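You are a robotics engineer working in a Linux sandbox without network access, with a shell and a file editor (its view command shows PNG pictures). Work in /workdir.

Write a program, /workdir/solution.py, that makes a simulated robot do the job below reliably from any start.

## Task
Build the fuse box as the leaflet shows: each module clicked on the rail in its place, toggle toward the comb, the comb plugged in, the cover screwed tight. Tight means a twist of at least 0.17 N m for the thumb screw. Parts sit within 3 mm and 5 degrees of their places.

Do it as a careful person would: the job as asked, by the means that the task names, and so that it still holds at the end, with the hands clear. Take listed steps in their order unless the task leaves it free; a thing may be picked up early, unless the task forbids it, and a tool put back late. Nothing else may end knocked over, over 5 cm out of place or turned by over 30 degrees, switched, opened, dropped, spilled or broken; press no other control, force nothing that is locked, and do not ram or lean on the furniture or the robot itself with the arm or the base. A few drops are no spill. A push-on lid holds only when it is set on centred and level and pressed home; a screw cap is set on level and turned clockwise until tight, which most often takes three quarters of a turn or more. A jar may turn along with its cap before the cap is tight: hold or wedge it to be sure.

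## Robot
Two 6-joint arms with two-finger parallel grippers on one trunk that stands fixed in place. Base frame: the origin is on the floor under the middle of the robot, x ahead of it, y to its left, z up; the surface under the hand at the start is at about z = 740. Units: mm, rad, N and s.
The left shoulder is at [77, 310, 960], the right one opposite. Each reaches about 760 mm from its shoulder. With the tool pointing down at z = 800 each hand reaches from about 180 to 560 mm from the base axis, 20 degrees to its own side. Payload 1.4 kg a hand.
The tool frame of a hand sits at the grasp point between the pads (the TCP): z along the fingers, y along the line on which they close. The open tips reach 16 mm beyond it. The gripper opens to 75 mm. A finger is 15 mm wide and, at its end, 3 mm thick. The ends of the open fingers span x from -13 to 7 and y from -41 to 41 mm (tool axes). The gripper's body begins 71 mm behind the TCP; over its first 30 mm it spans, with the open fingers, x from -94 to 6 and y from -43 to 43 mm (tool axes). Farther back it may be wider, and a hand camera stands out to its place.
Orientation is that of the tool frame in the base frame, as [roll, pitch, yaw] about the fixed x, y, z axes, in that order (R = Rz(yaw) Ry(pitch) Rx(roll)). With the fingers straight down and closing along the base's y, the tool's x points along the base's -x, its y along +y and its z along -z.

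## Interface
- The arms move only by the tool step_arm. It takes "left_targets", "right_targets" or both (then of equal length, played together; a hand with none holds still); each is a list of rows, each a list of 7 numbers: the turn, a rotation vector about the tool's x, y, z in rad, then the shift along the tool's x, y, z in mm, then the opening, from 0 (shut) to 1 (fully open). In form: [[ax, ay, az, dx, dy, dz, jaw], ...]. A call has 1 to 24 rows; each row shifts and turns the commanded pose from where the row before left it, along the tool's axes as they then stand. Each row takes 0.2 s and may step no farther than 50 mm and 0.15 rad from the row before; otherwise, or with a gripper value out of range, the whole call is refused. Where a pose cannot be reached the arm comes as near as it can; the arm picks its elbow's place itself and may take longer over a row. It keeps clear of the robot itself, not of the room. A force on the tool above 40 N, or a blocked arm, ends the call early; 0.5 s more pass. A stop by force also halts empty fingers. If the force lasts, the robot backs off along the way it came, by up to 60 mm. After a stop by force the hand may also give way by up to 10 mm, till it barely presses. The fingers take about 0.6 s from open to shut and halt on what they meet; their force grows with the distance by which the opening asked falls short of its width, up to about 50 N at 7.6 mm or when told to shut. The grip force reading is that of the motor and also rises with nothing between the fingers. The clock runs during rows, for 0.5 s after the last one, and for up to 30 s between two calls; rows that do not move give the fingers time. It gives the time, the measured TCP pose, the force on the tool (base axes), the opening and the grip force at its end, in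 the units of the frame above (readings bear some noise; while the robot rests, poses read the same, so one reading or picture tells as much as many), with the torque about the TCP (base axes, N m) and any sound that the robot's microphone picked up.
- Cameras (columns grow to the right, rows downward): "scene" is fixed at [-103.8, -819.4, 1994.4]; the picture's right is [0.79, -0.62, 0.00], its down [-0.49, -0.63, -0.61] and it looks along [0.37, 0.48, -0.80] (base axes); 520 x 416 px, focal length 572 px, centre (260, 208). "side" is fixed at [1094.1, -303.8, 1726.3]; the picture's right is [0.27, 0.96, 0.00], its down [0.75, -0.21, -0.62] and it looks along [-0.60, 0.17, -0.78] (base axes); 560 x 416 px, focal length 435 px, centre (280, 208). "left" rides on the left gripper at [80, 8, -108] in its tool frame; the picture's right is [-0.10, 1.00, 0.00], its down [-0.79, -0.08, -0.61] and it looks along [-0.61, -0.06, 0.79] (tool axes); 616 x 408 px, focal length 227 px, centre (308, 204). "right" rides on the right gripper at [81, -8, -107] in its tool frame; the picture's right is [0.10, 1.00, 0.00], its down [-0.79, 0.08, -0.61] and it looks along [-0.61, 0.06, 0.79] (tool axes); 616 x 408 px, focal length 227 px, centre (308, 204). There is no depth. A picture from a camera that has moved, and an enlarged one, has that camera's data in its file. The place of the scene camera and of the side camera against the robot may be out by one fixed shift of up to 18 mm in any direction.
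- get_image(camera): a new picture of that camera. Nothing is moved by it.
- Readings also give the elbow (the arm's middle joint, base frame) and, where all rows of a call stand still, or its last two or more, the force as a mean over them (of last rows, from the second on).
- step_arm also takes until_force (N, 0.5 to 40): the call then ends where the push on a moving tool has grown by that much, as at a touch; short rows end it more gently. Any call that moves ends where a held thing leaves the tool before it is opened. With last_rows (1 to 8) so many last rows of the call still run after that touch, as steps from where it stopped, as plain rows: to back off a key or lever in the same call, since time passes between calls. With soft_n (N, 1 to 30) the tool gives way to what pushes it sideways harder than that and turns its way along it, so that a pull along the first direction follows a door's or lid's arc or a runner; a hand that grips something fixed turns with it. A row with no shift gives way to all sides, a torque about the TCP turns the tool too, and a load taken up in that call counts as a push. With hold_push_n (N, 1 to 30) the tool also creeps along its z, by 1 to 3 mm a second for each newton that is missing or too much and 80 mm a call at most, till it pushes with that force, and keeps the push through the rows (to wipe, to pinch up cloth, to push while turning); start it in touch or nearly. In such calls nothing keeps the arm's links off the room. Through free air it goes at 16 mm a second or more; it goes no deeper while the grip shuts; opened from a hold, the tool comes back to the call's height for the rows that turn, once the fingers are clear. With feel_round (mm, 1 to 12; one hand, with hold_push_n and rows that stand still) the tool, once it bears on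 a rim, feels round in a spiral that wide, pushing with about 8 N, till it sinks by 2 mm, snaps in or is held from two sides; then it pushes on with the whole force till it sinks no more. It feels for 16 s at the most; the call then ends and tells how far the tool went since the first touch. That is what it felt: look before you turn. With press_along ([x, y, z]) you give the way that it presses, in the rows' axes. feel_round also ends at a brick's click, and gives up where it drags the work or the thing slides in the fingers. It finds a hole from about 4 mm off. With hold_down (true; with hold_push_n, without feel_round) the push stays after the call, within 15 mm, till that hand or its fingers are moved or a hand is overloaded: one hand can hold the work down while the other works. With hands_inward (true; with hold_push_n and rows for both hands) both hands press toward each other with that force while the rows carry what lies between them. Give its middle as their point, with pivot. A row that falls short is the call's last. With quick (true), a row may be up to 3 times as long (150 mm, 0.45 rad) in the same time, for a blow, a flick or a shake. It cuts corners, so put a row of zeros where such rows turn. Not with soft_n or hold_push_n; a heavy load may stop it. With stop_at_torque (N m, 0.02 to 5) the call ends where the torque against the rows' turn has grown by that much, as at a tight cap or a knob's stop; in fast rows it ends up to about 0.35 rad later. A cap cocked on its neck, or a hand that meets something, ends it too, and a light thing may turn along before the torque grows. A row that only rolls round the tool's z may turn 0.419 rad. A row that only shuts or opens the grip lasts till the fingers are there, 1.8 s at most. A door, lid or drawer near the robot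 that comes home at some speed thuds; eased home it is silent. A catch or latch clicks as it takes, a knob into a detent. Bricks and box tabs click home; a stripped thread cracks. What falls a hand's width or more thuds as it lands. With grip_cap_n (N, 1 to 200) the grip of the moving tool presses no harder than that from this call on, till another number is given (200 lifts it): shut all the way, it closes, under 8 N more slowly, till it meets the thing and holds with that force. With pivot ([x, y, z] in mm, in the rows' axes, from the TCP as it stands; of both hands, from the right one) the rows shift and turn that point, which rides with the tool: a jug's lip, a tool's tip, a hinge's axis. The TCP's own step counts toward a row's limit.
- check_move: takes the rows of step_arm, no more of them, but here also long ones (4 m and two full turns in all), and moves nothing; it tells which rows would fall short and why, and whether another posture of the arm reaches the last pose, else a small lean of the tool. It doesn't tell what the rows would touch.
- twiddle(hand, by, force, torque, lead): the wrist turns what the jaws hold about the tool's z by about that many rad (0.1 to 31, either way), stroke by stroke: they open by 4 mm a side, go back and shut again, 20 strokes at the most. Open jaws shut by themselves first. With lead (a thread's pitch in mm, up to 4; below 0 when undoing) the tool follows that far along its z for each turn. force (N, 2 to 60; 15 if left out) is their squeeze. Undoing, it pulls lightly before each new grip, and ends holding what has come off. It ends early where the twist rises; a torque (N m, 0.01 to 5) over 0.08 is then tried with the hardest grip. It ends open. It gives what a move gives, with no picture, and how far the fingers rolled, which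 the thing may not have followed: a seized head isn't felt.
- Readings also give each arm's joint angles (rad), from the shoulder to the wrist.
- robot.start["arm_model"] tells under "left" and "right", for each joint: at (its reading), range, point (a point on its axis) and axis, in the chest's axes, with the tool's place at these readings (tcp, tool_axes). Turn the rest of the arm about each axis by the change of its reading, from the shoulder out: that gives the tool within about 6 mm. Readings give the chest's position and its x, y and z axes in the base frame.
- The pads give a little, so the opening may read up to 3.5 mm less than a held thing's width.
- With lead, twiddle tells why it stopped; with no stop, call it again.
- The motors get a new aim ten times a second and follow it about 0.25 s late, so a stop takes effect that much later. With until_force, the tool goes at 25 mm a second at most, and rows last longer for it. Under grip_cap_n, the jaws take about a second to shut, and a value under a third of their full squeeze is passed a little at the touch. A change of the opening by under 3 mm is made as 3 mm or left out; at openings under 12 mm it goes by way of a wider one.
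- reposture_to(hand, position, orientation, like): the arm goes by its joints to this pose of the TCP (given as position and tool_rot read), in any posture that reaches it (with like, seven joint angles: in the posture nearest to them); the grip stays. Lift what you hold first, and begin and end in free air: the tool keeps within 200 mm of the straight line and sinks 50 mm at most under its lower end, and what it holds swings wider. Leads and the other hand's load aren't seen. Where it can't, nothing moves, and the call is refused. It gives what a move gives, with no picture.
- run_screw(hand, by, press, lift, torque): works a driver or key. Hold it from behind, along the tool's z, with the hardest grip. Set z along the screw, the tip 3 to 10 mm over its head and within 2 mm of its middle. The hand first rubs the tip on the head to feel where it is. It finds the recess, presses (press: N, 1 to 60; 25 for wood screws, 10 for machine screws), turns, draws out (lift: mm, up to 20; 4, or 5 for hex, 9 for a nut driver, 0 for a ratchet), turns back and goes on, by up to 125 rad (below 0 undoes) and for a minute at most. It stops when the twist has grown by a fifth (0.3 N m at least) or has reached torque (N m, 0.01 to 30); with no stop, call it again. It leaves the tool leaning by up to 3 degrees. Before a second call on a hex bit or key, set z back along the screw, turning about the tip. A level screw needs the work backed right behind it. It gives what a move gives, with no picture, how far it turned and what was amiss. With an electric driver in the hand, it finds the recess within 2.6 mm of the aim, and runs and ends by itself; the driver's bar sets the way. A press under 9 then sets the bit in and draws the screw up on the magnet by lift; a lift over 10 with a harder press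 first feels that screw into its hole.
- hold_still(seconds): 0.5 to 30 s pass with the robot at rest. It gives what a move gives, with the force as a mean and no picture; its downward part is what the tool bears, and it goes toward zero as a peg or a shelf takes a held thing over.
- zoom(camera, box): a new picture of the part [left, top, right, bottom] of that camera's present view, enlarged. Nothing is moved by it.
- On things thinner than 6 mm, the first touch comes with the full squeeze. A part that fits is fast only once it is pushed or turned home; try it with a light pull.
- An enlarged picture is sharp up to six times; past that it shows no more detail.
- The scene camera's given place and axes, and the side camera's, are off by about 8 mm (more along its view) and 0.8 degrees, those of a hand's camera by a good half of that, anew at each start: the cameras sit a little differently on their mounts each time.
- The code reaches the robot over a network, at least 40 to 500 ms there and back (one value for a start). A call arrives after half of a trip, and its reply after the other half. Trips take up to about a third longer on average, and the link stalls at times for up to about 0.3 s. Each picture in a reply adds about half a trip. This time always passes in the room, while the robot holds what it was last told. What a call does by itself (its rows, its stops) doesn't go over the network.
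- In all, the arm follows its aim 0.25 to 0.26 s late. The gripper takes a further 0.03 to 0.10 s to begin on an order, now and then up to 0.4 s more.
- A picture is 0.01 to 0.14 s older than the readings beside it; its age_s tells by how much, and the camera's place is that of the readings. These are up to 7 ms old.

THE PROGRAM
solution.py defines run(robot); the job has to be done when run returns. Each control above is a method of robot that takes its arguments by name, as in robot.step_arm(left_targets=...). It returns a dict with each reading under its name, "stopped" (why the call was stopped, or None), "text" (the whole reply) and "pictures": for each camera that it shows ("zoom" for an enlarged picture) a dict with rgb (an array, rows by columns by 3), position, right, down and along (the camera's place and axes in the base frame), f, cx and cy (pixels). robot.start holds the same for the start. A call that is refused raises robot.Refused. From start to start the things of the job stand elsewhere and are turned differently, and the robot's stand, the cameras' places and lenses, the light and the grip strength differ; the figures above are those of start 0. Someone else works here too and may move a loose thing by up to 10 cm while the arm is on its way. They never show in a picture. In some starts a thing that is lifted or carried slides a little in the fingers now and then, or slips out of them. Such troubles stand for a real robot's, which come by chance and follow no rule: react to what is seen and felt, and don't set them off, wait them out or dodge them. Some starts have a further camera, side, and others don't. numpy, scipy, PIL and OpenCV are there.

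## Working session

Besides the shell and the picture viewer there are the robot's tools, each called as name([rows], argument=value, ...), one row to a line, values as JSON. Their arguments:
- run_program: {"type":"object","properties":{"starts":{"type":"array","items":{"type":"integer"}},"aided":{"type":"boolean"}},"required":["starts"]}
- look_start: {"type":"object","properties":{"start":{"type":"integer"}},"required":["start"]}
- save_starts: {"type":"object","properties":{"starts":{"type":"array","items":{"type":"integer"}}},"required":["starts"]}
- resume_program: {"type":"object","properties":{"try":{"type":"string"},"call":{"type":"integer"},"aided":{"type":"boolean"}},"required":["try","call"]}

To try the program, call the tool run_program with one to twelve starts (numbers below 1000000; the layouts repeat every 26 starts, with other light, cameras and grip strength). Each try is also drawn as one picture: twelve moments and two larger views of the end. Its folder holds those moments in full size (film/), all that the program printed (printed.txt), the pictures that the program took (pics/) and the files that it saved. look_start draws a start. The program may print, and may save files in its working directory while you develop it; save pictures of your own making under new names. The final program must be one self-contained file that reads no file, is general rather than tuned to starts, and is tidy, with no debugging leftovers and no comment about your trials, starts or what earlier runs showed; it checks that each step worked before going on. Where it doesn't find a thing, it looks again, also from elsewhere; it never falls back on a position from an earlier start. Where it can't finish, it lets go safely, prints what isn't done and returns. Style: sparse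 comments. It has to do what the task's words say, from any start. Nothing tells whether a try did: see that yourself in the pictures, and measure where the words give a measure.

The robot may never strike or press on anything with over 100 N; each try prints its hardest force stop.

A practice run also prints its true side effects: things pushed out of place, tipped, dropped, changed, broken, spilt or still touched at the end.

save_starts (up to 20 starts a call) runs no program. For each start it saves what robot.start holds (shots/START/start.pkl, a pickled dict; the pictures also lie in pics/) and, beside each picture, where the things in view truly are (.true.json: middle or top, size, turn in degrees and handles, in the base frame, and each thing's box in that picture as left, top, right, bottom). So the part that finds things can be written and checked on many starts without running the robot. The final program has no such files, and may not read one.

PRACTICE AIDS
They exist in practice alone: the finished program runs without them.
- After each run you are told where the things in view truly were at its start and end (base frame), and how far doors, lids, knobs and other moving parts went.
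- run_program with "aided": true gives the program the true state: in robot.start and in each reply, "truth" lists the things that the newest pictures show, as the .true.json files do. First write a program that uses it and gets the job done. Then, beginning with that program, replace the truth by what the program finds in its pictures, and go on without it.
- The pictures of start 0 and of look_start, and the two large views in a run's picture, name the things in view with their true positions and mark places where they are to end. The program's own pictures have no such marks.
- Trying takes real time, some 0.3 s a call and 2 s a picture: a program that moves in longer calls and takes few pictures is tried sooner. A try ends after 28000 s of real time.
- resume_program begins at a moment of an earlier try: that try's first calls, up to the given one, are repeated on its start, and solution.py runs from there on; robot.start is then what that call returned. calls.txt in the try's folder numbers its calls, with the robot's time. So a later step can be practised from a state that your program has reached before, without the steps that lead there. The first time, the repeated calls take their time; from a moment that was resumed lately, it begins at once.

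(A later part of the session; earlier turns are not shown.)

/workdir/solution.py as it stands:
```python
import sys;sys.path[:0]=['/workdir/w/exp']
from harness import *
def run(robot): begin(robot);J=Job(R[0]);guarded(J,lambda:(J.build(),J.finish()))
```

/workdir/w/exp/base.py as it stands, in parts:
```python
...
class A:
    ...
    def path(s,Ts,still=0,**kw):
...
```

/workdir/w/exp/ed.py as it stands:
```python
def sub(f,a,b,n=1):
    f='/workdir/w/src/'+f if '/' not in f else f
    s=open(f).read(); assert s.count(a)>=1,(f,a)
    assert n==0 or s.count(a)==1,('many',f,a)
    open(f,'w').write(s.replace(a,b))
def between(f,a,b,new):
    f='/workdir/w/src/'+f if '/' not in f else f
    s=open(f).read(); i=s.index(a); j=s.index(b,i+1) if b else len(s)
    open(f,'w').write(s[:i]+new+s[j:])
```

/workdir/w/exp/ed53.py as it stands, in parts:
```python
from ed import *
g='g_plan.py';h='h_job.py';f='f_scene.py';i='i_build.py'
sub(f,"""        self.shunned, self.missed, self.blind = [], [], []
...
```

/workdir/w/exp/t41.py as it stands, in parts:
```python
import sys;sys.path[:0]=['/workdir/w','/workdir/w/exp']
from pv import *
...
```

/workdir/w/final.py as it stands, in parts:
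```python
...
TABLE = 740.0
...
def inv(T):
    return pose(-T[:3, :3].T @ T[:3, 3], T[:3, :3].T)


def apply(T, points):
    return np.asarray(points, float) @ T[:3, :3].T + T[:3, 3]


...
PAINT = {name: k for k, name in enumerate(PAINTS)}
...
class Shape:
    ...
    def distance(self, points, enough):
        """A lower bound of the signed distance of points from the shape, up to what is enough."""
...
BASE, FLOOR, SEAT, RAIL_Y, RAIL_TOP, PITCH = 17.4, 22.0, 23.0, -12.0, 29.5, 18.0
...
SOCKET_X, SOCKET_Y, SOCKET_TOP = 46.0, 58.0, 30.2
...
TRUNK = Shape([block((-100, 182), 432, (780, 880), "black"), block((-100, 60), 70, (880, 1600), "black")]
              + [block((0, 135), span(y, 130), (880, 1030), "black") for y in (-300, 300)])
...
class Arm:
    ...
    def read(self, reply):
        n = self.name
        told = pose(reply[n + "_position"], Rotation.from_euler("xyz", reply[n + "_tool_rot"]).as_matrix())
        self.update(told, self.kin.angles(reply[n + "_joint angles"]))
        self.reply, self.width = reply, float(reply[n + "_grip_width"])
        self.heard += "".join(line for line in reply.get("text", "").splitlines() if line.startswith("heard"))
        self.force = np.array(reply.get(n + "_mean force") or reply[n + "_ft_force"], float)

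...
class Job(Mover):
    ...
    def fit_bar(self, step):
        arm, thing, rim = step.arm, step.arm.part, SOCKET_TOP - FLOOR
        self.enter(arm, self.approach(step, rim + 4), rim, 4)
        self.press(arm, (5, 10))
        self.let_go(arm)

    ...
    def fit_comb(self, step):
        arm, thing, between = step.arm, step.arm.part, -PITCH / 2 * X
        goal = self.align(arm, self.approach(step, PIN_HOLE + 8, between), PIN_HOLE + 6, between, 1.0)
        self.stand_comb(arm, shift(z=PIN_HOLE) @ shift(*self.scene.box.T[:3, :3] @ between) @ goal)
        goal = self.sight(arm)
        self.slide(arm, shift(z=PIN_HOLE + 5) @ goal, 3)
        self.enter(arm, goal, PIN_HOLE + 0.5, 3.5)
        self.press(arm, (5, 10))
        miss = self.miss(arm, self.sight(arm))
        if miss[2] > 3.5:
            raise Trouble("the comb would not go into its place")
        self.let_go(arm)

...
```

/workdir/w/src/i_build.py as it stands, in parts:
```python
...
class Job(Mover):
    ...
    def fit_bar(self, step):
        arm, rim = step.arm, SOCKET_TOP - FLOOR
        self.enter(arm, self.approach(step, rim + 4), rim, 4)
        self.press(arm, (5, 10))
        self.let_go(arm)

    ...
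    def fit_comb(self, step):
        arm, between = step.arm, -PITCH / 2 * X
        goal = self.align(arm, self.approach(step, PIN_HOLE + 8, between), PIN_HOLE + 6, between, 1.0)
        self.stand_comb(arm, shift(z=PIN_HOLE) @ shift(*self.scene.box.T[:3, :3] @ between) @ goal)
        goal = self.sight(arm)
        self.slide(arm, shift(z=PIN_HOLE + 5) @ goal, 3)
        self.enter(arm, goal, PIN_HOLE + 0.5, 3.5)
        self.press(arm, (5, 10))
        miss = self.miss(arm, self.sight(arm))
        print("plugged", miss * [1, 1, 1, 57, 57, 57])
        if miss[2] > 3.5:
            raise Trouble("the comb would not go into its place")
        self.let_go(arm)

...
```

View /workdir/runs/053_start75/film.png

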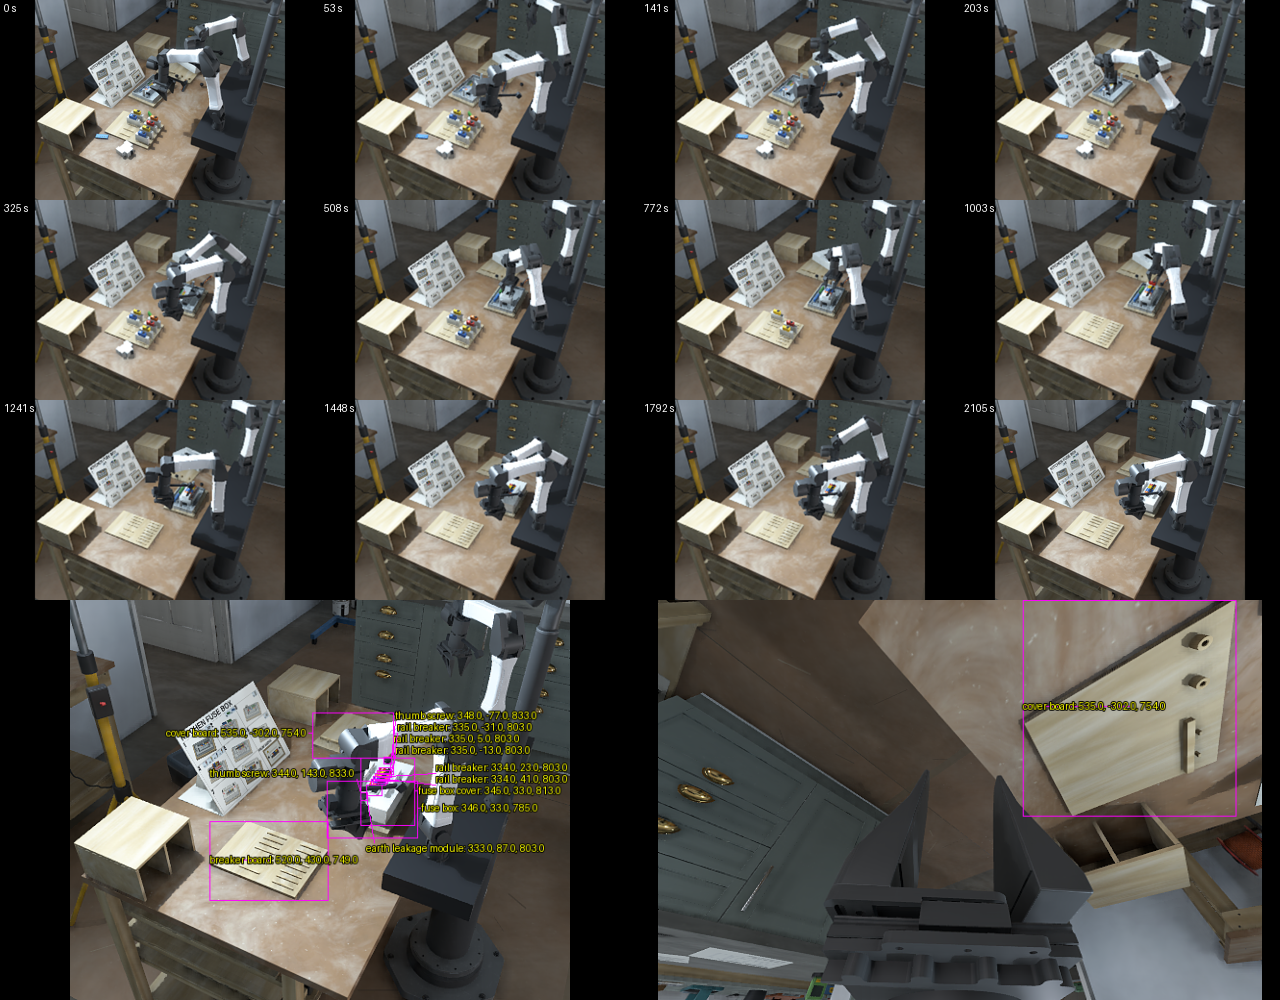

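```bash
cd /workdir; cat > /tmp/e4.py <<'E'
import sys;sys.path.insert(0,'/workdir/w/exp')
from ed import *
sub('i_build.py','''        arm, thing, rim = step.arm, step.arm.part, SOCKET_TOP - FLOOR''','''        arm, rim = step.arm, SOCKET_TOP - FLOOR''')
sub('i_build.py','''        arm, thing, between = step.arm, step.arm.part, -PITCH / 2 * X''','''        arm, between = step.arm, -PITCH / 2 * X''')
E
python3 /tmp/e4.py; cat w/build.py; python3 w/build.py; sed -n 1,40p w/final.py; grep -n "print(\|snap\|open(\|import " w/final.py; grep -n "#" w/final.py | cut -c1-170; awk 'length>150' w/final.py | wc -l
```

```text
import ast,glob,re,sys
KEEP=('Trying again','While finishing','Not done')
out=[]
for f in sorted(glob.glob('/workdir/w/src/?_*.py')):
    src=open(f).read();lines=src.split('\n');drop=set()
    def debug(n):
        return isinstance(n,ast.Expr) and isinstance(n.value,ast.Call) and getattr(n.value.func,'id','') in('print','snap') and not any(k in ast.get_source_segment(src,n) for k in KEEP)
    for n in ast.walk(ast.parse(src)):
        if debug(n) or isinstance(n,ast.ImportFrom) and n.module[1:2]=='_': drop|=set(range(n.lineno,n.end_lineno+1))
    text='\n'.join(l for k,l in enumerate(lines,1) if k not in drop and not l.endswith('#D'))
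    out.append(text.replace('TROUBLE ','').strip('\n'))
text='\n\n\n'.join(out)+'\n'
tree=ast.parse(text)
for fn in ast.walk(tree):
    if isinstance(fn,ast.FunctionDef):
        st={n.id for n in ast.walk(fn) if isinstance(n,ast.Name) and isinstance(n.ctx,ast.Store)}|{a.arg for a in fn.args.args}
        ld={n.id for n in ast.walk(fn) if isinstance(n,ast.Name) and isinstance(n.ctx,ast.Load)}
        un=st-ld-{'_','self'}
        if un: print('unused in',fn.name,un)
names=[n.name for n in ast.walk(tree) if isinstance(n,(ast.FunctionDef,ast.ClassDef))]+[t.id for n in tree.body if isinstance(n,ast.Assign) for x in n.targets for t in ast.walk(x) if isinstance(t,ast.Name)]
names+=[n.attr for n in ast.walk(tree) if isinstance(n,ast.Attribute) and isinstance(n.ctx,ast.Store)]
for n in sorted(set(names)):
    if len(re.findall(r'\b'+n+r'\b',text))<2 and n!='run': print('never used',n)
open(sys.argv[1] if len(sys.argv)>1 else '/workdir/w/final.py','w').write(text)
print(len(text.split('\n')),'lines; longest',max(map(len,text.split('\n'))))
2995 lines; longest 174
import collections
import contextlib
import copy
import itertools
import math

import cv2
import numpy as np
from scipy.spatial import ConvexHull
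from scipy.spatial.transform import Rotation

TABLE = 740.0
X, Y, Z = np.eye(3)
DEG = math.pi / 180


# ---------------------------------------------------------------- rigid poses

def unit(v):
    v = np.asarray(v, float)
    return v / max(np.linalg.norm(v), 1e-12)


def rot(vector):
    return cv2.Rodrigues(np.asarray(vector, float))[0]


def rotvec(R):
    return Rotation.from_matrix(R[:3, :3]).as_rotvec()


def pose(p=(0, 0, 0), R=None):
    T = np.eye(4)
    T[:3, 3] = p
    if R is not None:
        T[:3, :3] = R
    return T


def inv(T):
1:import collections
2:import contextlib
3:import copy
4:import itertools
5:import math
7:import cv2
8:import numpy as np
9:from scipy.spatial import ConvexHull
10:from scipy.spatial.transform import Rotation
2975:                print(f"Trying again: {why}.")
2986:                print(f"While finishing: {why}.")
2988:        print("Not done: " + ", ".join(left) + "." if left else "The fuse box is built.")
17:# ---------------------------------------------------------------- rigid poses
101:# ---------------------------------------------------------------- kinematics
183:        stretch = np.maximum(q[..., 2] - low[2] - 0.11, -0.45 - hand)  # with the hand bent down the arm does not stretch as far
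200:# ---------------------------------------------------------------- solid models
202:# Paint: chroma (red-green, yellow-blue), the share of it left in glare, and the range of brightness.
223:    b = np.where((b > 245) & (r < 185), np.maximum(b, 1.45 * g), b)  # an overexposed blue turns cyan
357:# ---------------------------------------------------------------- the things of the job
358:# Each is modelled as it sits in the finished box: x along the rail, y toward the bars, z up.
451:# ---------------------------------------------------------------- pictures and model fitting
742:    if shape is SCREW and score > 0.2:  # one that stands on its head has the same outline from above
744:    if shape is COMB:  # any dark strip passes for its handle
823:# ---------------------------------------------------------------- arms
1070:# ---------------------------------------------------------------- what is where
1074:CLEAR, FAINT = 0.3, 0.18  # how well a part has to show from close by, as a rule and in bad light
1411:                if shape is SCREW:  # too little of it shows to tell its distance
1414:                if by_handle:  # seen from above, its height and lean do not show
1657:# ---------------------------------------------------------------- grasps
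1723:# ---------------------------------------------------------------- planning
1839:        leans += [Y * deg for deg in (7, 14, 21, 28, 35) if thing.middle[0] < 270]  # to reach under the trunk
2062:# ---------------------------------------------------------------- moving parts about
2239:                if min(gap(thing.T @ S, planned)[0] for S in thing.spins) < 12:  # it is there, but glare hides it from this side
2459:# ---------------------------------------------------------------- bringing the box within reach
2541:# ---------------------------------------------------------------- the job
2681:        if -6 < off[2] < 0:  # it cannot lie deeper than its seat, and one view tells depth poorly
2943:            if arm.part and arm.mishaps % 2 == 0:  # it may not lie in the fingers as it seems to
1
```

```bash
cd /workdir; wc -l w/final.py solution.py; awk 'length>130 {print FILENAME": "FNR": "length}' w/src/*.py; cat w/build.py
```

```text
  2994 w/final.py
     3 solution.py
  2997 total
w/src/c_models.py: 21: 132
w/src/c_models.py: 68: 136
w/src/d_fit.py: 284: 148
w/src/f_scene.py: 5: 148
w/src/f_scene.py: 29: 131
w/src/f_scene.py: 161: 135
w/src/f_scene.py: 247: 142
w/src/f_scene.py: 298: 135
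w/src/f_scene.py: 316: 137
w/src/f_scene.py: 327: 133
w/src/f_scene.py: 397: 138
w/src/f_scene.py: 403: 136
w/src/f_scene.py: 474: 136
w/src/f_scene.py: 498: 137
w/src/f_scene.py: 500: 174
w/src/f_scene.py: 501: 135
w/src/g_plan.py: 40: 134
w/src/g_plan.py: 49: 132
w/src/g_plan.py: 58: 150
w/src/g_plan.py: 93: 137
w/src/g_plan.py: 119: 134
w/src/g_plan.py: 128: 131
w/src/g_plan.py: 129: 135
w/src/g_plan.py: 173: 133
w/src/g_plan.py: 177: 131
w/src/g_plan.py: 192: 147
w/src/g_plan.py: 199: 145
w/src/g_plan.py: 205: 135
w/src/g_plan.py: 365: 137
w/src/h_job.py: 10: 140
w/src/h_job.py: 242: 132
w/src/h_job.py: 381: 135
w/src/i_build.py: 50: 146
w/src/i_build.py: 117: 136
w/src/i_build.py: 150: 136
w/src/i_build.py: 271: 135
w/src/i_build.py: 368: 136
import ast,glob,re,sys
KEEP=('Trying again','While finishing','Not done')
out=[]
for f in sorted(glob.glob('/workdir/w/src/?_*.py')):
    src=open(f).read();lines=src.split('\n');drop=set()
    def debug(n):
        return isinstance(n,ast.Expr) and isinstance(n.value,ast.Call) and getattr(n.value.func,'id','') in('print','snap') and not any(k in ast.get_source_segment(src,n) for k in KEEP)
    for n in ast.walk(ast.parse(src)):
        if debug(n) or isinstance(n,ast.ImportFrom) and n.module[1:2]=='_': drop|=set(range(n.lineno,n.end_lineno+1))
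    text='\n'.join(l for k,l in enumerate(lines,1) if k not in drop and not l.endswith('#D'))
    out.append(text.replace('TROUBLE ','').strip('\n'))
text='\n\n\n'.join(out)+'\n'
tree=ast.parse(text)
for fn in ast.walk(tree):
    if isinstance(fn,ast.FunctionDef):
        st={n.id for n in ast.walk(fn) if isinstance(n,ast.Name) and isinstance(n.ctx,ast.Store)}|{a.arg for a in fn.args.args}
        ld={n.id for n in ast.walk(fn) if isinstance(n,ast.Name) and isinstance(n.ctx,ast.Load)}
        un=st-ld-{'_','self'}
        if un: print('unused in',fn.name,un)
names=[n.name for n in ast.walk(tree) if isinstance(n,(ast.FunctionDef,ast.ClassDef))]+[t.id for n in tree.body if isinstance(n,ast.Assign) for x in n.targets for t in ast.walk(x) if isinstance(t,ast.Name)]
names+=[n.attr for n in ast.walk(tree) if isinstance(n,ast.Attribute) and isinstance(n.ctx,ast.Store)]
for n in sorted(set(names)):
    if len(re.findall(r'\b'+n+r'\b',text))<2 and n!='run': print('never used',n)
open(sys.argv[1] if len(sys.argv)>1 else '/workdir/w/final.py','w').write(text)
print(len(text.split('\n')),'lines; longest',max(map(len,text.split('\n'))))
```

```bash
cd /workdir; sed -n 495,503p w/src/f_scene.py; sed -n 280,287p w/src/d_fit.py; awk 'length>150 {print FNR": "$0}' w/final.py
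```

```text
    def rummage(self, views, thing):
        """Finds a part that has fallen and may lie any way round, also in the box or on other things."""
        others = self.solids([thing], 1.0)
        best = (0.0, None) if thing.T is None else (self.support(views, thing, thing.T, others) + 0.02 - thing.refuted(thing.T), thing.T)
        around = thing.last + np.array(list(itertools.product((-45, 0, 45), (-45, 0, 45), [0])))
        tops = [apply(T, s.corners)[:, 2].max() for s, T, _ in others if s is not TRUNK and s.distance(apply(inv(T), around * [1, 1, 0] + [0, 0, TABLE + 60]), 30).min() < 25]
        levels = [self.ground(around).max() + 5] + [top - 12 for top in [max(tops, default=0)] if top > self.ground(around).max() + 35]
        tries = [(view, uv, 20, TABLE + 10) for _, view, uv, _ in self.sightings(views, thing, others)[:3]]
        tries += [(view, view.project([*thing.last[:2], level + 15]), 85, level) for view in views[:3] for level in levels]


def copper(view, outline):
    """How well the picture's colour agrees where an outline has copper beside it; a half where it has hardly any."""
    beside = np.array([outline.uv - 2 * outline.normal, outline.uv + 2 * outline.normal])[outline.paint == PAINT["copper"]] if outline.count else ()
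    return float(likeness(view.sample(beside), np.array(PAINT["copper"])).mean()) if len(beside) > 20 else 0.5


1556:         tops = [apply(T, s.corners)[:, 2].max() for s, T, _ in others if s is not TRUNK and s.distance(apply(inv(T), around * [1, 1, 0] + [0, 0, TABLE + 60]), 30).min() < 25]
```

```bash
cd /workdir; python3 - <<'E'
import sys
sys.path.insert(0,'/workdir/w/exp')
f='/workdir/w/src/f_scene.py'
s=open(f).read()
a="""        tops = [apply(T, s.corners)[:, 2].max() for s, T, _ in others if s is not TRUNK and s.distance(apply(inv(T), around * [1, 1, 0] + [0, 0, TABLE + 60]), 30).min() < 25]
"""
b="""        tops = [apply(T, s.corners)[:, 2].max() for s, T, _ in others
                if s is not TRUNK and s.distance(apply(inv(T), around * [1, 1, 0] + [0, 0, TABLE + 60]), 30).min() < 25]
"""
assert a in s
open(f,'w').write(s.replace(a,b))
f='/workdir/w/src/d_fit.py'
s=open(f).read()
a="""    beside = np.array([outline.uv - 2 * outline.normal, outline.uv + 2 * outline.normal])[outline.paint == PAINT["copper"]] if outline.count else ()
"""
b="""    if not outline.count:
        return 0.5
    beside = np.array([outline.uv - 2 * outline.normal, outline.uv + 2 * outline.normal])[outline.paint == PAINT["copper"]]
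"""
assert a in s
open(f,'w').write(s.replace(a,b))
E
python3 w/build.py && cp w/final.py solution.py && python3 -c "import ast;ast.parse(open('/workdir/solution.py').read())" && cp w/final.py w/final_v2.py && grep -n "open(\|import " solution.py
```

```text
2998 lines; longest 150
1:import collections
2:import contextlib
3:import copy
4:import itertools
5:import math
7:import cv2
8:import numpy as np
9:from scipy.spatial import ConvexHull
10:from scipy.spatial.transform import Rotation
```

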